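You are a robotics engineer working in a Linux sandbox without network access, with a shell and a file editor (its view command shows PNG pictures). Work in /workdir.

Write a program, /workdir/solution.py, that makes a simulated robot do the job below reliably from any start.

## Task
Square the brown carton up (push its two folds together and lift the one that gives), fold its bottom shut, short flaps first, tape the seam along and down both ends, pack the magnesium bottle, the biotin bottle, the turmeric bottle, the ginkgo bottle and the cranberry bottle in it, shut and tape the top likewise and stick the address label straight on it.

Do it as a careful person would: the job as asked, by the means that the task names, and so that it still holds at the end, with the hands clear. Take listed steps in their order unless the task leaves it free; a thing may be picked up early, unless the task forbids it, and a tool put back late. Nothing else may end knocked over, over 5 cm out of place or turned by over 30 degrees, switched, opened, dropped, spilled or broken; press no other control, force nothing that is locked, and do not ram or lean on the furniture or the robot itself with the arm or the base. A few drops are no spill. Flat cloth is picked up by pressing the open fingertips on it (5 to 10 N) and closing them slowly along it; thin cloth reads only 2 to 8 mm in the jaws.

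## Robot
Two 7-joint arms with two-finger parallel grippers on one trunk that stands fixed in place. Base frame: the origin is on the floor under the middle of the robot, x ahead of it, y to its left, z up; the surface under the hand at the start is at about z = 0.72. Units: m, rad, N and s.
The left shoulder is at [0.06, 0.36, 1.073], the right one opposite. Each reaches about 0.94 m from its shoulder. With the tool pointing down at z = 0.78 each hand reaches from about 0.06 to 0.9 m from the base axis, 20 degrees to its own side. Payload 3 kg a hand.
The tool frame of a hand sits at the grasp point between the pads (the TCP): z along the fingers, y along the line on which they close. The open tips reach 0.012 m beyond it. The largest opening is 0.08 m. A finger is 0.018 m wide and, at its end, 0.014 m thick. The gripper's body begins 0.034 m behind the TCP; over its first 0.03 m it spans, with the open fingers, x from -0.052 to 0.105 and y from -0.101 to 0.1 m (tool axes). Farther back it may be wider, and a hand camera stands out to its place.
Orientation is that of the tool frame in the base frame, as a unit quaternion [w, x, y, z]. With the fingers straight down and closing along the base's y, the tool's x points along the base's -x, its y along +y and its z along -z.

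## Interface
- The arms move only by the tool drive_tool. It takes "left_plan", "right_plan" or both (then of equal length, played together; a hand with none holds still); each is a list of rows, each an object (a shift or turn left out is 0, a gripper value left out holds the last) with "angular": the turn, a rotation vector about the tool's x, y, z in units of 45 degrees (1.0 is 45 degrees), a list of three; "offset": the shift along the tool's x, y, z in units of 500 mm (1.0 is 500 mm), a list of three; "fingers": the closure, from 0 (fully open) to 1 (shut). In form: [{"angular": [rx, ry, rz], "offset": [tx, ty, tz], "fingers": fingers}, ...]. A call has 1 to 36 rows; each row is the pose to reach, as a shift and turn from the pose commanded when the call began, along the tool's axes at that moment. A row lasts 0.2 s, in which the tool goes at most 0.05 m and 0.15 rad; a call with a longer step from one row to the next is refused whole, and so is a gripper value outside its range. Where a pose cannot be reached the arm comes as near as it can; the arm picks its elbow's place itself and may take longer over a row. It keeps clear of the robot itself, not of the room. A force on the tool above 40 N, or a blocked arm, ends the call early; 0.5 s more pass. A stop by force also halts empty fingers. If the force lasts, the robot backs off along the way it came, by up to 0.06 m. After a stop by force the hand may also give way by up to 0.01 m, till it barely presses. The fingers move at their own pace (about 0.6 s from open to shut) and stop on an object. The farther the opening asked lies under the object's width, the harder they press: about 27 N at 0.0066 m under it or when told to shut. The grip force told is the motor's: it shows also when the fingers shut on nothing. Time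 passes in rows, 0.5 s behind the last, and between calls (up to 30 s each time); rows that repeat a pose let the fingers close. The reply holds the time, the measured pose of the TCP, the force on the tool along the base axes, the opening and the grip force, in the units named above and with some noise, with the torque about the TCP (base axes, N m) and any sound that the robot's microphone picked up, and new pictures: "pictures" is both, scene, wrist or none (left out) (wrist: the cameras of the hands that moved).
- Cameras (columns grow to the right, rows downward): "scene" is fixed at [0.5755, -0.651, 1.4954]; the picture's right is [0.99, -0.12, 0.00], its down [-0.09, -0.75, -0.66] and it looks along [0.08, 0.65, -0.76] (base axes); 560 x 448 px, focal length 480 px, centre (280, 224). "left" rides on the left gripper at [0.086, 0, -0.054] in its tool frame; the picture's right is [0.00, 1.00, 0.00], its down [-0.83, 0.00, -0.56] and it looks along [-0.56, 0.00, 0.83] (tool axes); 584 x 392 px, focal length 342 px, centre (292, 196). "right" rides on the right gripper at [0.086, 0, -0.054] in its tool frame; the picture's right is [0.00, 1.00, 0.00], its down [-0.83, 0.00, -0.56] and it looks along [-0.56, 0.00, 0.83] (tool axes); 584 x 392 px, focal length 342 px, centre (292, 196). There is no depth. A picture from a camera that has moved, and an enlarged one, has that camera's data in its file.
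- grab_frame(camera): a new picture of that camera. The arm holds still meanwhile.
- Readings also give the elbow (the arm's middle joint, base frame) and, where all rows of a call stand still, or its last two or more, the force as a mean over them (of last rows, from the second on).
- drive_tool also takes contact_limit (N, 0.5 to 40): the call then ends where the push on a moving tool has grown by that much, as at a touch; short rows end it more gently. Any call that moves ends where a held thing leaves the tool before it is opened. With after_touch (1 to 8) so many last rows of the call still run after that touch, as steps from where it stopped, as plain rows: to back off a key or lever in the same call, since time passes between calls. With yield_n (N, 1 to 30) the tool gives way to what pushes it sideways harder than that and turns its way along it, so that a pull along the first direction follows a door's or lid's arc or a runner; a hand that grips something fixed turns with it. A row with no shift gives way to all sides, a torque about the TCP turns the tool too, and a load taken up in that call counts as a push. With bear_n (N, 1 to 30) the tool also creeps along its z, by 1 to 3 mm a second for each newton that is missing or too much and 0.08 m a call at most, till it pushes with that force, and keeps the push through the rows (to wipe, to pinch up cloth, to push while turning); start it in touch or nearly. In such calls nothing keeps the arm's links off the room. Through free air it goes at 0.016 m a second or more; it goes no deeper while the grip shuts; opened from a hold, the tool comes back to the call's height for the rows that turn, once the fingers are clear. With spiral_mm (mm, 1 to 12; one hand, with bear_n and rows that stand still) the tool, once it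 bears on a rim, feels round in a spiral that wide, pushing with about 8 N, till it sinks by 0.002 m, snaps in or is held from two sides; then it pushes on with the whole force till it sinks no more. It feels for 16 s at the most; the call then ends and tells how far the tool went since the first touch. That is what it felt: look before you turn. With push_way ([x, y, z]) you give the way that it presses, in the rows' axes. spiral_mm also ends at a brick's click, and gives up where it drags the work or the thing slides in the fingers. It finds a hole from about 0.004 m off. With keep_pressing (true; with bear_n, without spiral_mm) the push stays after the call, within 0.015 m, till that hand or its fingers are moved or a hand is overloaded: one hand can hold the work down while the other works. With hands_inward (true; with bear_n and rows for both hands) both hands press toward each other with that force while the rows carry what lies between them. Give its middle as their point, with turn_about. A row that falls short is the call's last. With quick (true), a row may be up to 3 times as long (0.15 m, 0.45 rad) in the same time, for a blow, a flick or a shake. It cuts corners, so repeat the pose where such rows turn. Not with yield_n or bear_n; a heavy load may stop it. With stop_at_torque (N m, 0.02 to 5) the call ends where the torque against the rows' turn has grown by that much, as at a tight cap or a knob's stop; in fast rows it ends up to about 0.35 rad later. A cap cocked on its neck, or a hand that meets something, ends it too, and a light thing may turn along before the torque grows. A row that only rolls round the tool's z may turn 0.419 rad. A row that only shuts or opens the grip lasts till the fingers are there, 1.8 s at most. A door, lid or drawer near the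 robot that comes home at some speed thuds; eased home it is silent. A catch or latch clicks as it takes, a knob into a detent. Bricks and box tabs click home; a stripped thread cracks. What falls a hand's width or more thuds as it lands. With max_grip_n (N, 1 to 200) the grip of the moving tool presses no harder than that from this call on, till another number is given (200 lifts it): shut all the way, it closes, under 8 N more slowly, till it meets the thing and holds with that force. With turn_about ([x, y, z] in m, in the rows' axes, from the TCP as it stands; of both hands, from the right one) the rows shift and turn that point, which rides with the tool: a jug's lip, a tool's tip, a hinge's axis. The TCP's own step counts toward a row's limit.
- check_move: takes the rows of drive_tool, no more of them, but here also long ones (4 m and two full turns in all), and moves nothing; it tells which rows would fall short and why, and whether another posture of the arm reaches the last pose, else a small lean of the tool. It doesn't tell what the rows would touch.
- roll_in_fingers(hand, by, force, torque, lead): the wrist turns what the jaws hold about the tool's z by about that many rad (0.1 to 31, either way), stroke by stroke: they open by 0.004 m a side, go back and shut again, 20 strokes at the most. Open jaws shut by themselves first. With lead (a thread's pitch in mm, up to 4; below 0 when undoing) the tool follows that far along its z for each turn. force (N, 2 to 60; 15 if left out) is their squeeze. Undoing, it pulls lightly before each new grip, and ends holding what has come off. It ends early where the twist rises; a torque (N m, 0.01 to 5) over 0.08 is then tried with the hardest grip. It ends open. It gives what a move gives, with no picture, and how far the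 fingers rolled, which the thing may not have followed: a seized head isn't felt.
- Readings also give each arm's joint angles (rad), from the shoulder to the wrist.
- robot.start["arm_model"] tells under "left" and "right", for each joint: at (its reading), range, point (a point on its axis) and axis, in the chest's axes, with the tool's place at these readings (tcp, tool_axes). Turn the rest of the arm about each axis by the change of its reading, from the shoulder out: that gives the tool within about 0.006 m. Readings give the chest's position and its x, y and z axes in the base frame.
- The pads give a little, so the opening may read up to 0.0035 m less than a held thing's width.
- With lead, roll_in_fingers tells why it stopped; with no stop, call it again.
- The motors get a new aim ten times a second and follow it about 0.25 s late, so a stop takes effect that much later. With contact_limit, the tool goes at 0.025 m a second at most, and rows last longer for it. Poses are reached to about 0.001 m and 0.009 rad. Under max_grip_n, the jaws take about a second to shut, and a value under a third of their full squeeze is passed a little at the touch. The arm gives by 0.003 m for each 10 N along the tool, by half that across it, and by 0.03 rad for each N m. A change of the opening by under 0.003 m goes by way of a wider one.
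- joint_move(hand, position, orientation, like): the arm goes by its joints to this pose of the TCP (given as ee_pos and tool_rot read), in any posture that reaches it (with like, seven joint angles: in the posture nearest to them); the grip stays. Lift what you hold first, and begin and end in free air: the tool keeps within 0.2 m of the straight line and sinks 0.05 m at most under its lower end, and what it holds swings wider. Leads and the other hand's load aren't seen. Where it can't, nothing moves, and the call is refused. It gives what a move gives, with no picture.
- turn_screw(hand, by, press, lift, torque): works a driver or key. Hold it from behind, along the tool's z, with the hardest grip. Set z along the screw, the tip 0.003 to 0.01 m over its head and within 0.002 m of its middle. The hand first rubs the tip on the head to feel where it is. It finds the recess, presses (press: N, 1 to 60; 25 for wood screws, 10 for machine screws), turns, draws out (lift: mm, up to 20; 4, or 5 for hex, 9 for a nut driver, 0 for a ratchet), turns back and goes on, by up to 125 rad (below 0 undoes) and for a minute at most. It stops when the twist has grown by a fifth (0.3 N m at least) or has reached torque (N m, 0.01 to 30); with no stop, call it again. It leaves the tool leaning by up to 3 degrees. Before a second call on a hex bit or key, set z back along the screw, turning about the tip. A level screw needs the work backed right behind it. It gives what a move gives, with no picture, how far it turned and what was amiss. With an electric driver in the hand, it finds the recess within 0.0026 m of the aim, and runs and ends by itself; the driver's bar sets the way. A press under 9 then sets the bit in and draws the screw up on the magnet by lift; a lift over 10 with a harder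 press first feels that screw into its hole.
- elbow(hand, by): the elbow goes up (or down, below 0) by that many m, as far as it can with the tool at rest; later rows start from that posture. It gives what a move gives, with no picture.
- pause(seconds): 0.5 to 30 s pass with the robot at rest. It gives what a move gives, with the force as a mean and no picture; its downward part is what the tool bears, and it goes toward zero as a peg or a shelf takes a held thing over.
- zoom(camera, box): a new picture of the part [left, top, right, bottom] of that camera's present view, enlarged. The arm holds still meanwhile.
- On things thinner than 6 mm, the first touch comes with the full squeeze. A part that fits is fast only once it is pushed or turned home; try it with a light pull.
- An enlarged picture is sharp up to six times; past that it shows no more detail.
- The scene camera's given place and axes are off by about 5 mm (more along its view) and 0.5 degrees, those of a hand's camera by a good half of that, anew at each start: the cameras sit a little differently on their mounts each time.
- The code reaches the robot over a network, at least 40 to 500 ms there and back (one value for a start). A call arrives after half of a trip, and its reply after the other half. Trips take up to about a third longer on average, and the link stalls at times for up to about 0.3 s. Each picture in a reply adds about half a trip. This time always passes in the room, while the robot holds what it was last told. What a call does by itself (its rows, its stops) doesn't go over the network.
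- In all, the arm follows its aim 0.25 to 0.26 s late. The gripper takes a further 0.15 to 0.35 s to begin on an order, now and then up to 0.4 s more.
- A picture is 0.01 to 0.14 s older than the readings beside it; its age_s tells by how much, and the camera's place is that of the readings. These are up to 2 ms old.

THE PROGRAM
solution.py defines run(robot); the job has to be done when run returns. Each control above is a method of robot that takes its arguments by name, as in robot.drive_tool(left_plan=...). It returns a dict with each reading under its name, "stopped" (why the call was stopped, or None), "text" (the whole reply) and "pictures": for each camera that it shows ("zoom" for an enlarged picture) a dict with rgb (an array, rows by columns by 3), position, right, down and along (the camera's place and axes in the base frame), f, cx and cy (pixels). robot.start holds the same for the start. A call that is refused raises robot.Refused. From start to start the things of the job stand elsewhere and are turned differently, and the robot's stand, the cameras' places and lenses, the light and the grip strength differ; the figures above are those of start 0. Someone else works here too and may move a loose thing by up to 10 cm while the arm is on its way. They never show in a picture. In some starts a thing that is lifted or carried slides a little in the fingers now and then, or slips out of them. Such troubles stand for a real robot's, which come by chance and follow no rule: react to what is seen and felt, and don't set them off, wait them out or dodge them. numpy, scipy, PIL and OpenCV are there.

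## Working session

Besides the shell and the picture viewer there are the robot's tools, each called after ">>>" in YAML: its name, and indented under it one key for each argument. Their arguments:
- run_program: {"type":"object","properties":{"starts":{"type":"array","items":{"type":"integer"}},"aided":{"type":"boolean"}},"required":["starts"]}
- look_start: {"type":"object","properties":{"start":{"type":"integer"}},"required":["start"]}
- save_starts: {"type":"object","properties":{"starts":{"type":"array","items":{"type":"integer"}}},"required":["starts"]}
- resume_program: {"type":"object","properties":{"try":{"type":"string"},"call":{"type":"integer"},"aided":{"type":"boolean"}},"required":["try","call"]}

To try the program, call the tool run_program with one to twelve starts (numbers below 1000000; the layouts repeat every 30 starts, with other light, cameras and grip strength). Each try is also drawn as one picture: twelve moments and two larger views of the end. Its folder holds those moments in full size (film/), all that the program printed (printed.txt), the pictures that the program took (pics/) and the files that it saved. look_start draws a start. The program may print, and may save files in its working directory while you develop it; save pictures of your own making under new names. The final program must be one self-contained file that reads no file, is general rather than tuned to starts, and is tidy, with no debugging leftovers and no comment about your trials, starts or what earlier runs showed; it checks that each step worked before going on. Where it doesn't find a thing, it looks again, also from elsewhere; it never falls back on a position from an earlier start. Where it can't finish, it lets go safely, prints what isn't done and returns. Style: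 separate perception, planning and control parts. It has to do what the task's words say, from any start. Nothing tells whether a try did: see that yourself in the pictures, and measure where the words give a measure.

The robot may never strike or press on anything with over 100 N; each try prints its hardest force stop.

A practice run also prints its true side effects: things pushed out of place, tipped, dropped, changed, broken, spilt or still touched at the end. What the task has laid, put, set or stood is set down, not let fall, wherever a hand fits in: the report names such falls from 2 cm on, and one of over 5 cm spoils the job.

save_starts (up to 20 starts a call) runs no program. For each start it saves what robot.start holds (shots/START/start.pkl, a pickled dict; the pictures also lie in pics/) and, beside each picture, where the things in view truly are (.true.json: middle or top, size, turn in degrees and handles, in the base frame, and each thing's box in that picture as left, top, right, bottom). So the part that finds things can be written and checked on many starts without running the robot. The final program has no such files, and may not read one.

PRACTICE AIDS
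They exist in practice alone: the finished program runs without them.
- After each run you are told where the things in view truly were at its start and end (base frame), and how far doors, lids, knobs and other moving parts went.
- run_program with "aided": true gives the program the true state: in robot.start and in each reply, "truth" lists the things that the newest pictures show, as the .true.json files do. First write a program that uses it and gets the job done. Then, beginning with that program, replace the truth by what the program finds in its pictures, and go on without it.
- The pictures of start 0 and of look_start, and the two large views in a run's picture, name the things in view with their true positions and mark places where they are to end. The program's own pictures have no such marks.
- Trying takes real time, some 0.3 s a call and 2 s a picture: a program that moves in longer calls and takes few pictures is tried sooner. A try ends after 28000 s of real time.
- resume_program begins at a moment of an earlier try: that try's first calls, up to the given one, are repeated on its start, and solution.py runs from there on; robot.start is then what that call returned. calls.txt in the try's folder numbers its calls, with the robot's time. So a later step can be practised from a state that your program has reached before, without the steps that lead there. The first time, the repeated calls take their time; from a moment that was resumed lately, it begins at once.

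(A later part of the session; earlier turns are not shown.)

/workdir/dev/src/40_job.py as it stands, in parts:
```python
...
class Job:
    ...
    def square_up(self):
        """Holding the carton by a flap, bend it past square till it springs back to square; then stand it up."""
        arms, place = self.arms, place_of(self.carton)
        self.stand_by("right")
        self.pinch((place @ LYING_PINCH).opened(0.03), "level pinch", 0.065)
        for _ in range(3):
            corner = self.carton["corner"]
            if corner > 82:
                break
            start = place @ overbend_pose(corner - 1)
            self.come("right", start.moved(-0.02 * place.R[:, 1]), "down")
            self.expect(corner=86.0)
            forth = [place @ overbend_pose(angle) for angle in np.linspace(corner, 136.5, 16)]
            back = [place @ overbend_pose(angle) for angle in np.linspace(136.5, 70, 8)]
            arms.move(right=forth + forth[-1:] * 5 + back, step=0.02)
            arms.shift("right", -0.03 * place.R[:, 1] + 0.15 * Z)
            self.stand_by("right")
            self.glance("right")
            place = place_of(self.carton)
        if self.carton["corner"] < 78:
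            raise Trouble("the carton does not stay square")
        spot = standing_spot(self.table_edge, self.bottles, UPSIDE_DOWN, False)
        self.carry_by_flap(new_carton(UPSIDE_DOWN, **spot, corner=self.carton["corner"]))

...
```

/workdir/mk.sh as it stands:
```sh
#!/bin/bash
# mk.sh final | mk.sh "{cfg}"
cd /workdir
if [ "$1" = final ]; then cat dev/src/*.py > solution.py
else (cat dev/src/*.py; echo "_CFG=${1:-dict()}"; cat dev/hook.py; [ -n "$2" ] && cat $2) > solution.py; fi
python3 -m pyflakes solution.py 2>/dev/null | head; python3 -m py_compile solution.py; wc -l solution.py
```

>>> run_program:
  starts: [18]
  aided: true

```text
start 18: the program ran to its end; ended at 132 s after 77 calls; force stops 0; side effects: none; picture: runs/057_start18/film.png
truly, at the start (base frame, m): brown carton middle [0.735, -0.06, 0.722], turned -90.0 degrees; magnesium bottle middle [0.625, 0.125, 0.764], turned -80.0 degrees; brown carton inside top [0.685, -0.06, 0.798], turned -90.0 degrees; biotin bottle middle [0.655, 0.21, 0.758], turned -105.0 degrees; turmeric bottle middle [0.715, 0.125, 0.763], turned -65.0 degrees; ginkgo bottle middle [0.755, 0.21, 0.761], turned -90.0 degrees; cranberry bottle middle [0.805, 0.125, 0.762], turned -98.0 degrees; address label middle [0.93, 0.165, 0.795], turned -90.0 degrees; brown carton back bottom flap middle [0.641, -0.21, 0.731], turned to 0.0 degrees (shut 90.0, open 0.0); brown carton front bottom flap middle [0.641, -0.06, 0.722], turned to 0.0 degrees (shut 90.0, open 0.0); brown carton left bottom flap middle [0.645, -0.03, 0.728], turned to 0.0 degrees (shut 90.0, open 0.0); brown carton back wall middle [0.735, -0.21, 0.731], turned to 178.0 degrees (shut 90.0, open 0.0); brown carton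 right wall middle [0.735, -0.24, 0.724], turned to 2.0 degrees (shut 90.0, open 0.0); brown carton left wall middle [0.735, -0.03, 0.728], turned to 2.0 degrees (shut 90.0, open 0.0); display hook middle [0.721, 0.363, 0.755], turned -90.0 degrees; stand post middle [0.815, 0.375, 0.809], turned -90.0 degrees
truly, at the end (base frame, m): brown carton middle [0.627, -0.116, 0.722], turned -90.0 degrees; magnesium bottle middle [0.625, 0.125, 0.764], turned -80.0 degrees; brown carton inside top [0.577, -0.116, 0.798], turned -90.0 degrees; biotin bottle middle [0.655, 0.21, 0.758], turned -105.0 degrees; turmeric bottle middle [0.715, 0.125, 0.763], turned -65.0 degrees; ginkgo bottle middle [0.755, 0.21, 0.761], turned -90.0 degrees; cranberry bottle middle [0.805, 0.125, 0.762], turned -98.0 degrees; address label middle [0.93, 0.165, 0.795], turned -90.0 degrees; brown carton back bottom flap middle [0.532, -0.26, 0.767], turned to 0.0 degrees (shut 90.0, open 0.0); brown carton left bottom flap middle [0.537, -0.083, 0.746], turned to 0.0 degrees (shut 90.0, open 0.0); brown carton right bottom flap middle [0.536, -0.294, 0.742], turned to -0.0 degrees (shut 90.0, open 0.0); brown carton back wall middle [0.626, -0.261, 0.767], turned to 164.1 degrees (shut 90.0, open 0.0); brown carton left wall middle [0.627, -0.083, 0.746], turned to 15.9 degrees (shut 90.0, open 0.0); brown carton front bottom flap middle [0.533, -0.116, 0.722], turned to 0.0 degrees (shut 90.0, open 0.0); brown carton right wall middle [0.626, -0.294, 0.742], turned to 15.9 degrees (shut 90.0, open 0.0); brown carton back top flap middle [0.72, -0.261, 0.767], turned to 0.0 degrees (shut 90.0, open 0.0)
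truly, parts that move: brown carton back bottom flap turns from 90 (shut) to 0 (open) degrees: 0 at the start, 0 to 0 on the way, 0 at the end; brown carton front bottom flap turns from 90 (shut) to 0 (open) degrees: 0 at the start, 0 to 0.1 on the way, 0 at the end; brown carton left bottom flap turns from 90 (shut) to 0 (open) degrees: 0 at the start, 0 to 0 on the way, 0 at the end; brown carton back wall turns from 90 (shut) to 0 (open) degrees: 178 at the start, 126.6 to 178 on the way, 164.1 at the end; brown carton right wall turns from 90 (shut) to 0 (open) degrees: 2 at the start, 2 to 53.4 on the way, 15.9 at the end; brown carton left wall turns from 90 (shut) to 0 (open) degrees: 2 at the start, 2 to 53.4 on the way, 15.9 at the end; brown carton left top flap turns from 90 (shut) to 0 (open) degrees: 0 at the start, 0 to 0 on the way, 0 at the end; brown carton right bottom flap turns from 90 (shut) to 0 (open) degrees: -0 at the start, -0 to -0 on the way, -0 at the end
Trying again: the left hand does not reach its goal
While backing off: the left hand does not reach its goal
```

```bash
cd /workdir/runs/057_start18; cat log.txt; tail -22 trace.txt | cut -c1-330
```

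```text
  find_label 8 address label x=0.931 y=0.162 yaw=-1 z=0.795 err [ 1. -3.]
  find_gun 8 red tape gun x=0.778 y=-0.429 yaw=9 err [-1. -1.]
  find_bottle 8 magnesium bottle x=0.624 y=0.124 yaw=0 err [-1. -1.]
  find_bottle 8 biotin bottle x=0.656 y=0.209 yaw=0 err [ 1. -1.]
  find_bottle 8 turmeric bottle x=0.715 y=0.124 yaw=0 err [ 0. -1.]
  find_bottle 8 ginkgo bottle x=0.755 y=0.209 yaw=0 err [-0. -1.]
  find_bottle 8 cranberry bottle x=0.804 y=0.124 yaw=0 err [-1. -1.]
  see 14 lying x=0.735 y=-0.060 yaw=-0 corner=3 right=0 far=0 left=0 near=0 sup 0.99 err [ 0. -0. -0.] -0 bw=178
STEP draw_near call 14 t=18 wall 29
  see 26 lying x=0.634 y=-0.096 yaw=-1 corner=3 right=0 far=0 left=0 near=0 sup 0.97 err [-0. -0. -0.] -1 bw=178
STEP draw_near call 26 t=41 wall 57
  see 38 lying x=0.627 y=-0.101 yaw=-1 corner=3 right=0 far=0 left=0 near=0 sup 0.98 err [-0. -1. -0.] -1 bw=178
STEP push_folds call 38 t=61 wall 82
  see 66 lying x=0.627 y=-0.117 yaw=-1 corner=17 right=0 far=0 left=0 near=0 sup 0.96 err [-0. -1. -0.] -1 bw=164 lw=16 rw=16
STEP square_up call 66 t=111 wall 149
  TEXT 69 come:1184 left hand out of reach, approached as far as the arm can: row 10 (row 10: the arm would meet the robot's body; short by 0.027 m and 0.0 rad)
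PRINT Trying again: the left hand does not reach its goal
  TEXT 70 withdraw:1219 left hand out of reach, approached as far as the arm can: row 1 (row 1: the arm would meet the robot's body; short by 0.019 m and 0.0 rad)
PRINT While backing off: the left hand does not reach its goal
  see 77 lying x=0.626 y=-0.117 yaw=-1 corner=17 right=0 far=0 left=0 near=0 sup 0.97 err [-1. -1. -0.] -1 bw=164 lw=16 rw=16
STEP square_up call 77 t=131 wall 172
STOPPED by dev
END t=131 calls 77 wall 172
52 85 drive push_folds:1292 L [0.629 0.014 0.735] F[-0.8 11.4  2.2] g0.0000 q[ 1.2  1.1 -0.7  1.6  1.1  0.8  1.5] R [ 0.624 -0.366  0.75 ] F[ -0.6 -10.4  -1.3] g0.0000 q[ 0.6  0.8 -0.6  2.   1.   0.7  0.8] | 
53 86 drive push_folds:1292 L [0.629 0.014 0.735] F[ 0.1 12.3  0.6] g0.0000 q[ 1.2  1.1 -0.7  1.6  1.1  0.8  1.5] R [ 0.624 -0.365  0.759] F[  0.2 -10.8   0.4] g0.0000 q[ 0.6  0.7 -0.6  2.   1.   0.7  0.8] | 
54 86 drive push_folds:1292 L [0.629 0.013 0.735] F[-1.  17.2  3.2] g0.0000 q[ 1.2  1.1 -0.7  1.6  1.1  0.8  1.5] R [ 0.624 -0.365  0.76 ] F[ -1.5 -15.    1.1] g0.0000 q[ 0.6  0.7 -0.6  2.   1.   0.7  0.8] | 
55 88 drive push_folds:1292 L [0.63  0.013 0.735] F[-1.2 18.6  2.6] g0.0000 q[ 1.2  1.1 -0.7  1.6  1.1  0.8  1.5] R [ 0.625 -0.365  0.761] F[  0.  -18.8   1.5] g0.0000 q[ 0.6  0.7 -0.6  2.   1.   0.7  0.9] | 
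56 93 drive push_folds:1300 L [ 0.628 -0.001  0.735] F[-0.2  3.7 -1.5] g0.0000 q[ 1.   1.  -0.6  1.7  1.4  0.8  1.1] R [ 0.624 -0.328  0.853] F[ 0.2 -3.3  0.8] g0.0000 q[ 0.8  0.5 -0.7  2.1  0.8  0.8  1. ] | 
57 96 drive push_folds:1303 R [ 0.624 -0.378  0.78 ] F[-0.2 -5.2  1.6] g0.0000 q[ 0.6  0.7 -0.6  2.1  1.   0.7  0.8] | 
58 98 drive push_folds:1304 L [0.628 0.002 0.882] F[-0.4  0.2 -0.4] g0.0000 q[ 1.1  0.7 -0.7  1.8  1.2  0.9  1.3] R [ 0.623 -0.391  0.779] F[ 0.6  0.6 -0.6] g0.0000 q[ 0.6  0.7 -0.6  2.1  1.   0.7  0.8] | 
59 100 drive look:1149 L [0.626 0.004 1.08 ] F[ 0.   0.1 -0.1] g0.0000 q[ 1.3  0.4 -0.9  1.8  0.9  1.1  1.6] R [ 0.622 -0.391  1.082] F[-0.4  0.3  0.5] g0.0000 q[ 0.9  0.1 -1.1  2.   0.3  1.1  1.3] | 
60 104 joint come:1183 L [ 0.469 -0.029  1.102] F[-0.5  0.9 -0.3] g0.0000 q[ 0.8 -0.  -0.   2.  -0.   1.1 -0. ] | 
61 105 drive come:1184 L [ 0.469 -0.029  1.102] F[-0.8 -0.3  0.3] g0.0798 q[ 0.8 -0.  -0.   2.   0.   1.1 -0. ] | 
62 109 joint come:1183 R [ 0.469 -0.343  1.101] F[ 0.8  0.5 -0.3] g0.0000 q[-0.  -0.5  0.1  2.5  0.1  1.1 -0.8] | 
63 110 drive come:1184 R [ 0.469 -0.343  1.102] F[ 0.2  0.1 -0.6] g0.0801 q[-0.  -0.5  0.   2.5  0.1  1.1 -0.8] | 
64 111 drive views_from:1115 L [ 0.469 -0.029  1.102] F[-0.4  0.5  0. ] g0.0798 q[ 0.8 -0.  -0.   2.   0.   1.1 -0. ] R [ 0.469 -0.343  1.102] F[ 0.  -0.3  0.1] g0.0801 q[-0.  -0.5  0.   2.5  0.1  1.1 -0.8] | 
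67 114 drive come:1184 R [ 0.481 -0.482  1.124] F[0.3 0.  0.1] g0.0801 q[-0.  -0.4 -0.3  2.3  0.1  1.2 -1.5] | 
68 117 joint come:1183 L [ 0.45  -0.148  1.08 ] F[-0.6 -0.6 -0.2] g0.0798 q[ 1.8  0.3 -0.6  2.1 -1.8  1.2  0.9] | 
69 120 drive come:1184 L [ 0.447 -0.149  0.748] F[0.5 0.4 0.6] g0.0297 q[ 1.6  1.1 -0.4  1.8 -1.6  1.2  1.3] | left hand out of reach, approached as far as the arm can: row 10 (row 10: the arm would meet the robot's body; short by 0.027 m and 0.0 rad)
70 121 drive withdraw:1219 L [ 0.447 -0.149  0.748] F[ 0.2 -0.9 -0.6] g0.0297 q[ 1.6  1.1 -0.4  1.8 -1.6  1.2  1.3] | left hand out of reach, approached as far as the arm can: row 1 (row 1: the arm would meet the robot's body; short by 0.019 m and 0.0 rad)
71 124 drive back_off:1199 L [ 0.449 -0.15   1.082] F[ 0.5 -0.1  0. ] g0.0297 q[ 1.8  0.3 -0.6  2.1 -1.8  1.2  0.9] | 
72 127 joint come:1183 L [ 0.469 -0.032  1.101] F[ 1.   0.  -0.2] g0.0297 q[ 0.9  0.  -0.2  2.   0.   1.1 -0. ] | 
73 129 drive come:1184 L [ 0.469 -0.031  1.101] F[ 0.1  0.2 -0.9] g0.0795 q[ 0.9 -0.  -0.2  2.  -0.   1.1 -0. ] | 
74 130 drive come:1184 R [ 0.469 -0.345  1.102] F[-0.8 -0.3 -0.2] g0.0801 q[-0.  -0.5  0.   2.5  0.1  1.1 -0.8] | 
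75 131 drive views_from:1115 L [ 0.469 -0.031  1.101] F[-0.7 -0.4  0.9] g0.0795 q[ 0.9 -0.  -0.2  2.  -0.   1.1 -0. ] R [ 0.469 -0.345  1.102] F[-0.2 -0.1  0.2] g0.0801 q[-0.  -0.5  0.   2.5  0.1  1.1 -0.8] | 
```

```bash
cd /workdir/runs; ls -d *start18; for r in 020 026; do echo == $r; ls ${r}_start18 | head -20; done; grep -n "" 026_start18/calls.txt | head -60 | cut -c1-160; sed -n 14,50p 057_start18/trace.txt | cut -c1-250
```

```text
005_start18
006_start18
008_start18
009_start18
010_start18
011_start18
012_start18
013_start18
014_start18
015_start18
016_start18
017_start18
018_start18
019_start18
020_start18
021_start18
022_start18
023_start18
024_start18
025_start18
026_start18
027_start18
028_start18
029_start18
030_start18
031_start18
032_start18
033_start18
034_start18
035_start18
036_start18
037_start18
038_start18
039_start18
040_start18
041_start18
042_start18
043_start18
044_start18
045_start18
046_start18
047_start18
048_start18
049_start18
050_start18
051_start18
052_start18
053_start18
054_start18
056_start18
057_start18
== 020
calls.txt
film
film.png
log.txt
pics
printed.txt
s0.pkl
s0.png
s1.pkl
s1.png
s20.pkl
s20.png
s24.pkl
s24.png
s28.pkl
s28.png
s3.pkl
s3.png
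solution.py
== 026
calls.txt
film
film.png
log.txt
pics
printed.txt
s0.pkl
s0.png
s1.pkl
s1.png
s2.pkl
s2.png
s3.pkl
s3.png
s4.pkl
s4.png
solution.py
1:1 2.3 s drive_tool
2:2 4.5 s drive_tool
3:3 6.9 s drive_tool
4:4 8.4 s drive_tool
5:5 8.7 s grab_frame
6:6 12.4 s drive_tool
7:7 14.1 s drive_tool
8:8 15.7 s drive_tool
9:9 16.7 s drive_tool
10:10 17.7 s drive_tool
11:11 18.0 s grab_frame
12:12 19.2 s drive_tool
13:13 20.1 s drive_tool
14:14 21.1 s drive_tool
15:15 22.1 s drive_tool
16:16 23.0 s drive_tool
17:17 24.0 s drive_tool
18:18 25.0 s drive_tool
19:19 25.9 s drive_tool
20:20 27.9 s drive_tool
21:21 29.3 s drive_tool
22:22 30.7 s drive_tool
23:23 32.0 s drive_tool
24:24 33.4 s drive_tool
25:25 34.8 s drive_tool
26:26 36.1 s drive_tool
27:27 36.4 s grab_frame
28:28 39.6 s drive_tool
29:29 41.8 s drive_tool
30:30 42.0 s grab_frame
31:31 53.0 s pause
32:32 56.6 s joint_move
33:33 58.4 s drive_tool
34:34 59.8 s drive_tool
35:35 60.0 s grab_frame
36:36 64.5 s drive_tool
37:37 66.4 s drive_tool
38:38 70.0 s drive_tool
39:39 73.0 s drive_tool
40:40 76.8 s drive_tool
41:41 79.8 s drive_tool
42:42 83.5 s drive_tool
43:43 86.5 s drive_tool
44:44 90.3 s drive_tool
45:45 92.7 s drive_tool
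46:46 92.9 s grab_frame
47:47 95.6 s drive_tool
48:48 95.8 s grab_frame
49:49 98.5 s drive_tool
50:50 98.7 s grab_frame
51:51 101.3 s drive_tool
52:52 101.6 s grab_frame
53:53 103.2 s drive_tool
54:54 104.6 s drive_tool
55:55 104.9 s grab_frame
56:56 107.4 s drive_tool
57:57 110.5 s joint_move
58:58 113.5 s joint_move
59:59 115.6 s drive_tool
60:60 115.9 s grab_frame
21 36 drive look:1149 R [ 0.626 -0.178  1.077] F[-0.3  0.5 -1.5] g0.0799 q[ 0.4  0.1 -0.1  1.9  0.   1.1  0.3] | 
22 38 drive come:1184 L [ 0.466 -0.018  1.101] F[-0.6  0.8  0. ] g0.0798 q[ 0.2 -0.   0.5  2.   0.   1.1 -0. ] | 
23 40 drive come:1184 R [ 0.467 -0.334  1.096] F[ 0.1  0.1 -0.8] g0.0799 q[ 0.3 -0.5 -0.2  2.5 -0.1  1.1 -0.7] | 
24 41 drive views_from:1115 L [ 0.466 -0.017  1.101] F[-0.4  0.  -0.3] g0.0798 q[ 0.2 -0.   0.5  2.   0.   1.1 -0.1] R [ 0.467 -0.334  1.096] F[-0.4 -0.6  0.4] g0.0799 q[ 0.3 -0.5 -0.2  2.5 -0.1  1.1 -0.7] | 
27 44 drive come:1184 L [0.482 0.125 1.125] F[ 1.  -0.7 -0.1] g0.0798 q[ 0.2 -0.3  0.3  2.3  0.2  1.  -0.8] | 
28 48 drive come:1184 R [ 0.634 -0.17   0.772] F[ 0.1 -0.2  0.9] g0.0799 q[ 0.3  0.7 -0.   2.   0.   0.5  0.3] | 
29 50 drive draw_near:1263 R [ 0.633 -0.171  0.745] F[ 1.1 -0.3  2.4] g0.0799 q[ 0.3  0.7 -0.   2.   0.   0.5  0.3] | 
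30 51 drive draw_near:1264 R [ 0.633 -0.171  0.745] F[-1.2  0.3  4.5] g0.0799 q[ 0.4  0.7 -0.   2.   0.   0.5  0.3] | 
31 52 drive draw_near:1266 R [ 0.626 -0.175  0.745] F[0.5 1.5 6.5] g0.0799 q[ 0.3  0.7 -0.   2.   0.   0.4  0.3] | 
32 54 drive draw_near:1267 R [ 0.623 -0.175  0.792] F[ 0.2  0.3 -1.3] g0.0799 q[ 0.3  0.6 -0.   2.   0.   0.5  0.3] | 
33 56 drive look:1149 R [ 0.624 -0.177  1.075] F[-0.1 -0.2 -0.6] g0.0799 q[ 0.3  0.1 -0.   1.9  0.   1.1  0.3] | 
34 58 drive come:1184 L [ 0.465 -0.018  1.102] F[-0.3  0.3 -0.3] g0.0798 q[ 0.2 -0.   0.5  2.   0.   1.1 -0. ] | 
35 60 drive come:1184 R [ 0.466 -0.337  1.097] F[1. 0. 0.] g0.0799 q[ 0.3 -0.5 -0.2  2.5 -0.1  1.1 -0.7] | 
36 61 drive views_from:1115 L [ 0.465 -0.017  1.102] F[-0.1 -1.  -0.3] g0.0798 q[ 0.2 -0.   0.5  2.   0.   1.1 -0. ] R [ 0.466 -0.337  1.096] F[0.3 0.5 0.5] g0.0799 q[ 0.3 -0.5 -0.2  2.5 -0.1  1.1 -0.7] | 
39 66 joint come:1183 L [0.628 0.019 1.08 ] F[0.4 0.4 0.5] g0.0798 q[ 1.4  0.6 -1.2  1.6  0.7  1.3  1.7] | 
40 68 drive come:1184 L [0.63  0.02  0.951] F[-0.5  0.6  0.9] g0.0000 q[ 1.4  0.7 -1.   1.7  0.8  1.1  1.6] | 
41 72 joint come:1183 R [ 0.624 -0.372  1.081] F[-0.5  0.5  0.4] g0.0799 q[ 1.   0.1 -1.1  2.   0.3  1.1  1.4] | 
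42 73 drive come:1184 R [ 0.624 -0.373  0.95 ] F[-0.1  0.7 -0.1] g0.0000 q[ 0.8  0.3 -0.9  2.1  0.6  0.9  1.1] | 
43 75 drive push_folds:1276 L [0.63  0.019 0.754] F[-0.7 -0.7  1.4] g0.0000 q[ 1.2  1.  -0.8  1.7  1.1  0.8  1.4] R [ 0.623 -0.375  0.757] F[-0.2  0.   0.7] g0.0000 q[ 0.6  0.7 -0.6  2.   1.   0.7  0.8] | 
44 77 drive push_folds:1277 L [0.629 0.019 0.734] F[ 0.6 -0.3  0.2] g0.0000 q[ 1.2  1.1 -0.7  1.7  1.1  0.8  1.4] R [ 0.624 -0.373  0.738] F[ 0.  -0.1  0.2] g0.0000 q[ 0.5  0.8 -0.6  2.   1.   0.7  0.8] | 
45 78 drive push_folds:1277 L [0.628 0.019 0.735] F[-0.2  0.   1. ] g0.0000 q[ 1.2  1.1 -0.7  1.7  1.1  0.8  1.4] R [ 0.623 -0.371  0.739] F[-0.5 -0.6  0.8] g0.0000 q[ 0.6  0.8 -0.6  2.   1.   0.7  0.8] | 
46 79 drive push_folds:1277 L [0.628 0.019 0.735] F[0.5 0.1 0.7] g0.0000 q[ 1.2  1.1 -0.7  1.7  1.1  0.8  1.4] R [ 0.623 -0.371  0.739] F[-0.7  0.   0. ] g0.0000 q[ 0.6  0.8 -0.6  2.   1.   0.7  0.8] | 
47 80 drive push_folds:1286 L [0.627 0.015 0.735] F[-1.  -0.6  0. ] g0.0000 q[ 1.2  1.1 -0.7  1.7  1.1  0.8  1.4] R [ 0.623 -0.367  0.739] F[ 0.2 -0.4  0.4] g0.0000 q[ 0.6  0.8 -0.6  2.   1.   0.7  0.8] | 
48 81 drive push_folds:1286 L [0.627 0.015 0.735] F[0.5 0.4 0.2] g0.0000 q[ 1.2  1.1 -0.7  1.7  1.1  0.8  1.4] R [ 0.624 -0.366  0.739] F[0.1 0.9 0.5] g0.0000 q[ 0.6  0.8 -0.6  2.   1.   0.7  0.8] | 
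49 82 drive push_folds:1286 L [0.628 0.014 0.735] F[-0.5  3.2 -0.1] g0.0000 q[ 1.2  1.1 -0.7  1.6  1.1  0.8  1.5] R [ 0.625 -0.367  0.739] F[ 0.8 -2.4  0. ] g0.0000 q[ 0.6  0.8 -0.6  2.   1.   0.7  0.8] | 
50 83 drive push_folds:1286 L [0.628 0.014 0.735] F[0.5 6.4 1.3] g0.0000 q[ 1.2  1.1 -0.7  1.6  1.1  0.8  1.5] R [ 0.625 -0.367  0.739] F[-0.7 -6.5 -1. ] g0.0000 q[ 0.6  0.8 -0.6  2.   1.   0.7  0.8] | 
51 84 drive push_folds:1286 L [0.628 0.013 0.735] F[-0.1  7.4  1.6] g0.0000 q[ 1.2  1.1 -0.7  1.6  1.1  0.8  1.5] R [ 0.624 -0.367  0.74 ] F[-0.2 -8.9  0.9] g0.0000 q[ 0.6  0.8 -0.6  2.   1.   0.7  0.8] | 
52 85 drive push_folds:1292 L [0.629 0.014 0.735] F[-0.8 11.4  2.2] g0.0000 q[ 1.2  1.1 -0.7  1.6  1.1  0.8  1.5] R [ 0.624 -0.366  0.75 ] F[ -0.6 -10.4  -1.3] g0.0000 q[ 0.6  0.8 -0.6  2.   1.   0.7  0.8] | 
53 86 drive push_folds:1292 L [0.629 0.014 0.735] F[ 0.1 12.3  0.6] g0.0000 q[ 1.2  1.1 -0.7  1.6  1.1  0.8  1.5] R [ 0.624 -0.365  0.759] F[  0.2 -10.8   0.4] g0.0000 q[ 0.6  0.7 -0.6  2.   1.   0.7  0.8] | 
54 86 drive push_folds:1292 L [0.629 0.013 0.735] F[-1.  17.2  3.2] g0.0000 q[ 1.2  1.1 -0.7  1.6  1.1  0.8  1.5] R [ 0.624 -0.365  0.76 ] F[ -1.5 -15.    1.1] g0.0000 q[ 0.6  0.7 -0.6  2.   1.   0.7  0.8] | 
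55 88 drive push_folds:1292 L [0.63  0.013 0.735] F[-1.2 18.6  2.6] g0.0000 q[ 1.2  1.1 -0.7  1.6  1.1  0.8  1.5] R [ 0.625 -0.365  0.761] F[  0.  -18.8   1.5] g0.0000 q[ 0.6  0.7 -0.6  2.   1.   0.7  0.9] | 
56 93 drive push_folds:1300 L [ 0.628 -0.001  0.735] F[-0.2  3.7 -1.5] g0.0000 q[ 1.   1.  -0.6  1.7  1.4  0.8  1.1] R [ 0.624 -0.328  0.853] F[ 0.2 -3.3  0.8] g0.0000 q[ 0.8  0.5 -0.7  2.1  0.8  0.8  1. ] | 
57 96 drive push_folds:1303 R [ 0.624 -0.378  0.78 ] F[-0.2 -5.2  1.6] g0.0000 q[ 0.6  0.7 -0.6  2.1  1.   0.7  0.8] | 
58 98 drive push_folds:1304 L [0.628 0.002 0.882] F[-0.4  0.2 -0.4] g0.0000 q[ 1.1  0.7 -0.7  1.8  1.2  0.9  1.3] R [ 0.623 -0.391  0.779] F[ 0.6  0.6 -0.6] g0.0000 q[ 0.6  0.7 -0.6  2.1  1.   0.7  0.8] | 
59 100 drive look:1149 L [0.626 0.004 1.08 ] F[ 0.   0.1 -0.1] g0.0000 q[ 1.3  0.4 -0.9  1.8  0.9  1.1  1.6] R [ 0.622 -0.391  1.082] F[-0.4  0.3  0.5] g0.0000 q[ 0.9  0.1 -1.1  2.   0.3  1.1  1.3] | 
60 104 joint come:1183 L [ 0.469 -0.029  1.102] F[-0.5  0.9 -0.3] g0.0000 q[ 0.8 -0.  -0.   2.  -0.   1.1 -0. ] | 
61 105 drive come:1184 L [ 0.469 -0.029  1.102] F[-0.8 -0.3  0.3] g0.0798 q[ 0.8 -0.  -0.   2.   0.   1.1 -0. ] | 
```

```bash
cd /workdir/runs; sed -n '/^def run/,$p' 026_start18/solution.py | head -70; cut -c1-220 026_start18/log.txt | head -30; sed -n '/^def run/,$p' 020_start18/solution.py | head -50; sed -n 7,13p 057_start18/trace.txt | cut -c1-200
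```

```text
def run(robot):
    try: main(Bot(robot))
    except Stop: log('STOP')
    except robot.Refused as e:
        import traceback; log('REFUSED',e,traceback.extract_tb(e.__traceback__)[1].line)
class Bot:
    def __init__(s,robot):
        s.r=robot; s.last=robot.start; s.cmd={}; s.n=0
        for h in ('left','right'): s.sync(h)
    def meas(s,h): return np.array(s.last[h+'_ee_pos']),q2R(s.last[h+'_tool_rot'])
    def sync(s,h): s.cmd[h]=s.meas(h)
    def force(s,h): return np.array(s.last[h+'_wrist_force'])
    def gap(s,h): return s.last[h+'_finger_gap']
    def rows(s,h,poses):
        p0,R0=s.cmd[h]; out=[]
        for p,R,g in poses:
            r={'offset':(R0.T@(p-p0)/0.5).tolist(),'angular':(Rot.from_matrix(R0.T@R).as_rotvec()/(np.pi/4)).tolist()}
            if g is not None: r['fingers']=float(np.clip(1-g/0.08,0,1))
            out.append(r)
        return out
    def play(s,plans,**kw):
        n=len(next(iter(plans.values())))
        for i in range(0,n,36):
            part={h:v[i:i+36] for h,v in plans.items()}
            k=dict(kw)
            if i+36<n: k.pop('pictures',None)
            s.last=s.r.drive_tool(**{h+'_plan':s.rows(h,v) for h,v in part.items()},**k)
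            for h,v in part.items():
                if s.last['stopped']: s.sync(h)
                else:
                    s.cmd[h]=(v[-1][0],v[-1][1]); p,R=s.meas(h)
                    if (h+' hand out of reach') in s.last['text'] or 'bear_n' in kw or 'yield_n' in kw:
                        s.sync(h)
                        if (h+' hand out of reach') in s.last['text']:
                            log('SHORT',h,((p-v[-1][0])*1000).round(1))
                            if np.linalg.norm(p-v[-1][0])>0.015: log([l for l in s.last['text'].split('\n') if 'reach' in l][0][:200]); raise Stop()
            extra=[l for l in s.last['text'].split('\n') if not l.startswith(('left_','right_','time_s','chest','stops so far','left joints','right joints','pictures'))]
            if extra: log('TEXT',[e[:130] for e in extra])
            if s.last['stopped']:
                break
        return s.last
    def go(s,left=None,right=None,step=0.04,turn=0.12,**kw):
        ways={h:w for h,w in (('left',left),('right',right)) if w is not None}
        ways={h:(w if isinstance(w,list) else [w]) for h,w in ways.items()}
        m=len(next(iter(ways.values())))
        cur={h:s.cmd[h] for h in ways}; plans={h:[] for h in ways}
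        for k in range(m):
            tg={}; n=1
            for h in ways:
                w=tuple(ways[h][k])+(None,None)
                p=cur[h][0] if w[0] is None else np.array(w[0],float); R=cur[h][1] if w[1] is None else w[1]
                rv=Rot.from_matrix(cur[h][1].T@R).as_rotvec()
                n=max(n,int(np.ceil(np.linalg.norm(p-cur[h][0])/step-1e-6)),int(np.ceil(np.linalg.norm(rv)/turn-1e-6)))
                tg[h]=(p,R,rv,w[2])
            for h,(p,R,rv,g) in tg.items():
                for i in range(1,n+1):
                    plans[h].append((cur[h][0]+(p-cur[h][0])*i/n,cur[h][1]@Rot.from_rotvec(rv*i/n).as_matrix(),g))
                cur[h]=(p,R)
        return s.play(plans,**kw)
    def grip(s,h,g,**kw):
        p,R=s.cmd[h]; return s.play({h:[(p,R,g)]},**kw)
    def jmove(s,h,p,R,like=None):
        kw={} if like is None else {'like':list(map(float,like))}
        s.last=s.r.joint_move(hand=h,position=list(map(float,p)),orientation=R2q(R),**kw); s.sync(h); return s.last
    def snap(s,cam,name,box=None):
        r=s.r.grab_frame(camera=cam) if box is None else s.r.zoom(camera=cam,box=list(box))
        pic=r['pictures']['zoom' if box is not None else cam]
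        Image.fromarray(pic['rgb']).save(name+'.png'); pickle.dump((pic,r.get('truth')),open(name+'.pkl','wb'))
        return r
    def rep(s,tag='',hs=('left','right')):
 left t=115.6 [0.7389 0.0144 0.9722] err [ 0.2  1.2 -0.9] 0.1 F [-0.9 -0.1  0.1] gap 0.0798 q [-0.07  0.76  0.45  1.59  1.44  0.94  0.34]
 right t=115.6 [ 0.738  -0.2548  0.9723] err [-0.7  1.4 -0.8] 0.3 F [ 0.9  0.1 -0.5] gap 0.08 q [-0.57  0.73  0.56  1.69  1.13  1.19  0.36]
 bbf=0 bw=95 fbf=-0 lbf=0 lw=85 rbf=-0 rtf=-0 rw=85 ([0.6, -0.115, 0.851], -90.0, 90)
short30 bbf=0 bw=95 fbf=-0 lbf=20 ltf=0 lw=85 rbf=17 rw=85 ([0.601, -0.112, 0.851], -91.0, 90)
     [0.4 6.6 1.1] [-0.3 -6.6  1.8] 0.0798
short60 bbf=-1 bw=94 fbf=-1 lbf=49 ltf=0 lw=86 rbf=47 rw=86 ([0.601, -0.112, 0.851], -91.0, 90)
     [-0.6  6.3  4.9] [ 1.3 -4.5  6.8] 0.0798
short93 bbf=-2 bw=93 fbf=-2 lbf=77 ltf=0 lw=87 rbf=78 rw=87 ([0.601, -0.114, 0.851], -91.0, 90)
     [0.6 3.4 7.5] [ 0.6 -3.3  9. ] 0.0797
close0.056 bbf=8 bw=92 fbf=-1 lbf=81 ltf=0 lw=88 rbf=80 rtf=-0 rw=88 ([0.601, -0.118, 0.851], -91.0, 90)
     [3.7 1.1 8.3] [-1.9 -1.6  8.7] 0.0566
close0.040 bbf=19 bw=91 fbf=-1 lbf=81 ltf=0 lw=89 rbf=84 rtf=-0 rw=89 ([0.596, -0.12, 0.851], -91.0, 90)
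     [ 1.3  0.4 10.1] [ 0.3 -0.8  7.1] 0.0408
close0.024 bbf=20 bw=91 fbf=-1 lbf=80 ltf=0 lw=89 rbf=84 rtf=-0 rw=89 ([0.581, -0.121, 0.851], -90.0, 90)
     [1.6 0.5 8.6] [ 2.3 -1.5  5.5] 0.025
roll bbf=5 btf=-0 bw=91 fbf=-1 lbf=57 ltf=0 lw=89 rbf=64 rtf=-0 rw=89 ([0.54, -0.125, 0.849], -90.0, 89)
     [-0.1 -0.4  1.2] [-1.3 -0.6  0.3] 0.0598
[0.0537 0.0737 0.0167]
long bbf=5 btf=0 bw=91 fbf=-1 lbf=77 ltf=0 lw=89 rbf=81 rtf=-0 rw=89 ([0.54, -0.125, 0.847], -90.0, 88)
     [0.8 1.1 5. ] [0.2 0.  2.7] 0.0599
free bbf=4 btf=0 bw=90 fbf=-1 lbf=49 ltf=0 lw=90 rbf=59 rtf=-0 rw=90 ([0.54, -0.126, 0.847], -90.0, 88)
     [0.2 0.1 0.2] [ 0.3 -0.5 -0.5] 0.0599
def run(robot):
    b=Bot(robot)
    x=0.637; yA=-0.116+0.105; yB=yA-0.21
    def tcp(edge,R): return edge-R@A(0.009,0,0.012)
    RR=lambda t: rot(X,t)@rot(Z,-90)@DOWN
    RP=framex(X,Y)
    b.jmove('left',A(0.46,-0.10,0.80),RP,like=[1.13,1.08,0.05,1.74,-1.98,1.49,1.27])
    b.go(left=[(A(0.46,-0.15,0.722),RP,0.03),(A(0.525,-0.15,0.722),RP,0.03)])
    b.grip('left',0.0)
    def arc(th):
        t=np.radians(th); r=np.interp(th,[90,110],[0.15,0.135])
        e=A(x,yB-r*np.cos(t)-0.0034*np.sin(t),0.7235+r*np.sin(t)-0.0034*np.cos(t)-np.interp(th,[90,110],[0.015,0]))
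        return (tcp(e,RR(0)),RR(0))
    b.snap('scene','s0')
    b.go(right=[arc(a) for a in np.linspace(19,125,16)],step=0.02); tr(b.last); cur=125
    for top in (131,133,135,136.5):
        b.go(right=[arc(a) for a in np.linspace(cur,top,6)],step=0.02); tr(b.last,'top'); log(b.force('left'),b.force('right'))
        b.go(right=[arc(a) for a in np.linspace(top,70,8)],step=0.02); cur=70;  tr(b.last,' rest')
    b.go(right=[(A(0.62,-0.33,0.95),),(A(0.55,-0.4,1.1),)])
    tr(b.snap('scene','s1'))
    ways=[]
    for a in np.linspace(0,90,13)[1:]:
        Rr=rot(Y,a); tip=A(np.interp(a,[0,15,90],[0.768,0.768,0.60]),-0.15,0.722-0.002*a/90)
        ways.append((tip+Rr@A(-0.243,0,0),Rr@RP))
    for k in range(0,12,4):
        b.go(left=ways[k:k+4]); b.rep('up',['left']); tr(b.snap('scene','s2%d'%k))
    b.grip('left',0.03); tr(b.last)
    b.go(left=(b.cmd['left'][0]+0.1*Z,)); tr(b.snap('scene','s3'))
12 18 drive views_from:1115 L [0.577 0.022 1.1  ] F[-0.2 -0.6  0. ] g0.0798 q[ 0.2  0.2  0.4  1.8 -0.1  1.2 -0.2] R [ 0.578 -0.292  1.1  ] F[-0.4  0.2 -1.3] g0.0799 q[ 0.2 -0.1 -0.1  2.1  0.   1.1 -0.
15 22 drive come:1184 L [0.498 0.171 1.129] F[0.  0.4 0.8] g0.0798 q[ 0.1 -0.4  0.2  2.4  0.3  1.  -0.7] | 
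16 26 drive come:1184 R [ 0.736 -0.138  0.777] F[ 1.4 -0.1  0.2] g0.0799 q[ 0.4  0.9 -0.   1.5  0.1  0.8  0.3] | 
17 27 drive draw_near:1263 R [ 0.735 -0.137  0.748] F[ 1.1  0.2 -0.6] g0.0799 q[ 0.4  1.  -0.   1.5  0.1  0.7  0.3] | 
18 29 drive draw_near:1264 R [ 0.735 -0.137  0.745] F[-2.6  1.4  7. ] g0.0799 q[ 0.4  1.  -0.   1.4  0.1  0.7  0.3] | 
19 32 drive draw_near:1266 R [ 0.625 -0.175  0.745] F[1.  1.8 4.3] g0.0799 q[ 0.4  0.7 -0.   2.   0.1  0.4  0.3] | 
20 33 drive draw_near:1267 R [ 0.624 -0.177  0.791] F[ 0.9 -1.2 -0.3] g0.0799 q[ 0.4  0.6 -0.   2.   0.1  0.5  0.3] | 
```

```bash
cd /workdir; sed -i 's/"level pinch", 0.065)/"level pinch", 0.042)/' dev/src/40_job.py; ls runs/057_start18/state*; ./mk.sh "dict(maxtries=3,maxtrouble=0,state='/workdir/runs/057_start18/state66.pkl')"
```

```text
runs/057_start18/state14.pkl
runs/057_start18/state26.pkl
runs/057_start18/state38.pkl
runs/057_start18/state66.pkl
runs/057_start18/state77.pkl
1740 solution.py
```

>>> resume_program:
  try: "057_start18"
  call: 66
  aided: true

```text
start 18: the program ran to its end; ended at 503 s after 191 calls; force stops 0; side effects: none; picture: runs/058_start18/film.png
truly, at the start (base frame, m): brown carton middle [0.735, -0.06, 0.722], turned -90.0 degrees; magnesium bottle middle [0.625, 0.125, 0.764], turned -80.0 degrees; brown carton inside top [0.685, -0.06, 0.798], turned -90.0 degrees; biotin bottle middle [0.655, 0.21, 0.758], turned -105.0 degrees; turmeric bottle middle [0.715, 0.125, 0.763], turned -65.0 degrees; ginkgo bottle middle [0.755, 0.21, 0.761], turned -90.0 degrees; cranberry bottle middle [0.805, 0.125, 0.762], turned -98.0 degrees; address label middle [0.93, 0.165, 0.795], turned -90.0 degrees; brown carton back bottom flap middle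 [0.641, -0.21, 0.731], turned to 0.0 degrees (shut 90.0, open 0.0); brown carton front bottom flap middle [0.641, -0.06, 0.722], turned to 0.0 degrees (shut 90.0, open 0.0); brown carton left bottom flap middle [0.645, -0.03, 0.728], turned to 0.0 degrees (shut 90.0, open 0.0); brown carton back wall middle [0.735, -0.21, 0.731], turned to 178.0 degrees (shut 90.0, open 0.0); brown carton right wall middle [0.735, -0.24, 0.724], turned to 2.0 degrees (shut 90.0, open 0.0); brown carton left wall middle [0.735, -0.03, 0.728], turned to 2.0 degrees (shut 90.0, open 0.0); display hook middle [0.721, 0.363, 0.755], turned -90.0 degrees; stand post middle [0.815, 0.375, 0.809], turned -90.0 degrees
truly, at the end (base frame, m): brown carton middle [0.652, -0.042, 0.851], turned -179.0 degrees; magnesium bottle middle [0.625, 0.125, 0.764], turned -80.0 degrees; brown carton inside top [0.654, -0.119, 0.901], turned -179.0 degrees; biotin bottle middle [0.655, 0.21, 0.758], turned -105.0 degrees; turmeric bottle middle [0.715, 0.125, 0.763], turned -65.0 degrees; ginkgo bottle middle [0.755, 0.21, 0.761], turned -90.0 degrees; cranberry bottle middle [0.805, 0.125, 0.762], turned -98.0 degrees; address label middle [0.93, 0.165, 0.795], turned -90.0 degrees; brown carton right bottom flap middle [0.585, -0.121, 0.903], turned to 90.0 degrees (shut 90.0, open 0.0); brown carton front bottom flap middle [0.653, -0.081, 0.907], turned to 90.3 degrees (shut 90.0, open 0.0); brown carton back bottom flap middle [0.653, -0.158, 0.907], turned to 90.2 degrees (shut 90.0, open 0.0); brown carton right wall middle [0.546, -0.122, 0.851], turned to 89.3 degrees (shut 90.0, open 0.0); brown carton back wall middle [0.654, -0.196, 0.851], turned to 90.7 degrees (shut 90.0, open 0.0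); brown carton left bottom flap middle [0.722, -0.117, 0.903], turned to 90.0 degrees (shut 90.0, open 0.0); brown carton right top flap middle [0.546, -0.121, 0.762], turned to -0.0 degrees (shut 90.0, open 0.0); brown carton left wall middle [0.76, -0.117, 0.851], turned to 89.3 degrees (shut 90.0, open 0.0)
truly, parts that move: brown carton back bottom flap turns from 90 (shut) to 0 (open) degrees: 0 at the start, -1.5 to 90.3 on the way, 90.2 at the end; brown carton front bottom flap turns from 90 (shut) to 0 (open) degrees: 0 at the start, -1.5 to 90.3 on the way, 90.3 at the end; brown carton left bottom flap turns from 90 (shut) to 0 (open) degrees: 0 at the start, 0 to 91.5 on the way, 90 at the end; brown carton back wall turns from 90 (shut) to 0 (open) degrees: 178 at the start, 58.5 to 178 on the way, 90.7 at the end; brown carton right wall turns from 90 (shut) to 0 (open) degrees: 2 at the start, 2 to 121.5 on the way, 89.3 at the end; brown carton left wall turns from 90 (shut) to 0 (open) degrees: 2 at the start, 2 to 89.4 on the way, 89.3 at the end; brown carton left top flap turns from 90 (shut) to 0 (open) degrees: 0 at the start, 0 to 0 on the way, 0 at the end; brown carton back top flap turns from 90 (shut) to 0 (open) degrees: 0 at the start, -1.4 to 2.1 on the way, 2.1 at the end
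Trying again: it found no way there; nothing moved
```

```bash
cd /workdir/runs/058_start18; cut -c1-260 log.txt; tail -12 trace.txt | cut -c1-330
```

```text
  see 71 lying x=0.626 y=-0.117 yaw=-1 corner=17 right=0 far=0 left=0 near=0 sup 0.97 err [-1. -1. -0.] -1 bw=164 lw=16 rw=16
STEP square_up call 71 t=115 wall 6
  see 84 lying x=0.627 y=-0.117 yaw=-0 corner=79 right=0 far=0 left=0 near=0 sup 0.97 err [ 1. -1. -0.] -0 bw=102 lw=78 rw=78
  see 92 lying x=0.626 y=-0.116 yaw=-0 corner=85 right=0 far=0 left=0 near=0 sup 0.98 err [-0. -0. -0.] -0 bw=96 lw=84 rw=84
  see 101 upside down x=0.690 y=-0.129 yaw=-95 corner=82 right=-1 far=-3 left=1 near=0 sup 0.82 err [0. 0. 0.] 0 bw=98 lw=82 rw=82
STEP fold_bottom_in call 101 t=194 wall 133
  see 117 upside down x=0.668 y=-0.129 yaw=-97 corner=88 right=-2 far=85 left=12 near=85 sup 0.90 err [1. 1. 0.] 0 bbf=11 bw=91 lbf=72 lw=89 rbf=78 rw=89
STEP fold_bottom_in call 117 t=230 wall 174
  see 133 upside down x=0.655 y=-0.128 yaw=-96 corner=88 right=-2 far=85 left=24 near=85 sup 0.93 err [0. 1. 0.] -0 bbf=24 bw=91 lbf=80 lw=89 rbf=86 rw=89
STEP fold_bottom_in call 133 t=264 wall 211
  see 149 upside down x=0.655 y=-0.129 yaw=-96 corner=88 right=-3 far=85 left=43 near=85 sup 0.85 err [1. 1. 0.] -0 bbf=42 bw=91 lbf=85 lw=89 rbf=87 rw=89
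STEP slide call 149 t=300 wall 250
  see 164 upside down x=0.654 y=-0.119 yaw=-180 corner=90 right=0 far=85 left=41 near=85 sup 0.86 err [-1. -0.  0.] -0 bbf=42 bw=91 lbf=85 lw=89 rbf=87 rw=89
STEP fold_bottom_shut call 164 t=329 wall 281
  see 180 upside down x=0.654 y=-0.122 yaw=-0 corner=90 right=51 far=85 left=41 near=85 sup 0.86 err [-0.  0.  0.] -0 bbf=50 bw=91 fbf=41 lbf=87 lw=89 rbf=88 rw=89
STEP seal call 180 t=363 wall 319
  see 187 upside down x=0.654 y=-0.122 yaw=0 corner=90 right=90 far=90 left=90 near=90 sup 0.96 err [1. 3. 0.] -1 bbf=90 bw=91 fbf=90 lbf=90 lw=89 rbf=90 rw=89
  find_gun 190 red tape gun x=0.779 y=-0.427 yaw=10 
  roll 6 6 6 5 5 6 5 5 4 2 4 8 7 9 8 7 [-0.2 -1.8 -1.1]
  roll 8 3 8 8 6 7 9 7 5 6 -0 -1 4 4 3 5 4 4 5 [ 2.8 -1.8 -2.9]
  TEXT 239 tape:1458 heard: snap
REFUSED come:1183 it found no way there; nothing moved
PRINT Trying again: it found no way there; nothing moved
  see 256 upside down x=0.653 y=-0.120 yaw=1 corner=90 right=86 far=90 left=85 near=90 sup 0.76 err [-1. -2.  0.] 0 bbf=90 bw=91 fbf=90 lbf=90 lw=89 rbf=90 rw=89
STEP seal call 256 t=501 wall 589
STOPPED by dev
END t=501 calls 256 wall 589
242 480 drive put_gun:1416 R [ 0.736 -0.452  0.762] F[ 0.   0.2 -3.8] g0.0222 q[-0.3  0.9  0.2  1.6 -0.2  0.7 -0.2] | 
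243 481 drive put_gun:1417 R [ 0.735 -0.452  0.753] F[ 0.2 -0.3 -2.8] g0.0222 q[-0.3  0.9  0.2  1.6 -0.2  0.7 -0.2] | stopped in row 5 (right hand): the force on the tool changed by as much as was asked; the commanded pose now lies on the row's line, as far along as the tool got
244 483 drive put_gun:1418 R [ 0.736 -0.452  0.753] F[-0.6  0.5  0.8] g0.0500 q[-0.3  0.9  0.2  1.6 -0.2  0.7 -0.2] | 
245 484 drive put_gun:1420 R [ 0.735 -0.452  0.854] F[ 0.  -0.1  0.5] g0.0500 q[-0.3  0.7  0.2  1.7 -0.2  0.8 -0.2] | 
246 486 drive inspect_tape:1474 L [ 0.655 -0.01   1.07 ] F[ 0.7 -0.3  0.6] g0.0802 q[ 0.4  0.4 -0.   1.8  1.4  1.   1.1] R [ 0.739 -0.453  1.082] F[-0.3  0.6 -0.1] g0.0500 q[-0.3  0.4  0.2  1.4 -0.1  1.3 -0.2] | 
247 489 joint come:1183 R [ 0.49  -0.415  1.14 ] F[ 0.3 -0.2  0.1] g0.0500 q[ 0.5 -0.6 -0.7  2.4 -0.   1.1 -1.1] | 
248 492 drive come:1184 R [ 0.487 -0.415  1.14 ] F[0.1 0.4 0.7] g0.0796 q[ 0.5 -0.6 -0.7  2.4 -0.   1.1 -1.1] | 
249 495 joint come:1183 L [ 0.475 -0.093  1.108] F[-0.2 -0.7  0. ] g0.0802 q[ 0.5  0.1  0.3  1.9 -0.2  1.   0.7] | 
250 496 drive come:1184 L [ 0.476 -0.093  1.107] F[ 0.4 -0.9 -0.3] g0.0802 q[ 0.5  0.1  0.3  1.9 -0.2  1.   0.7] | 
252 499 drive come:1184 L [0.5   0.033 1.148] F[ 0.3  0.2 -0.3] g0.0802 q[ 0.4 -0.1  0.2  2.1  0.1  1.1 -0.2] | 
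253 500 drive come:1184 R [ 0.501 -0.276  1.15 ] F[ 0.2 -0.4  0.7] g0.0796 q[ 0.5 -0.4 -0.3  2.3 -0.1  1.1 -0.5] | 
254 501 drive views_from:1115 L [0.5   0.032 1.148] F[ 0.2  0.4 -0.8] g0.0802 q[ 0.4 -0.1  0.2  2.1  0.1  1.1 -0.2] R [ 0.501 -0.277  1.15 ] F[-0.1 -0.4  0.2] g0.0796 q[ 0.5 -0.4 -0.3  2.3 -0.1  1.1 -0.5] | 
```

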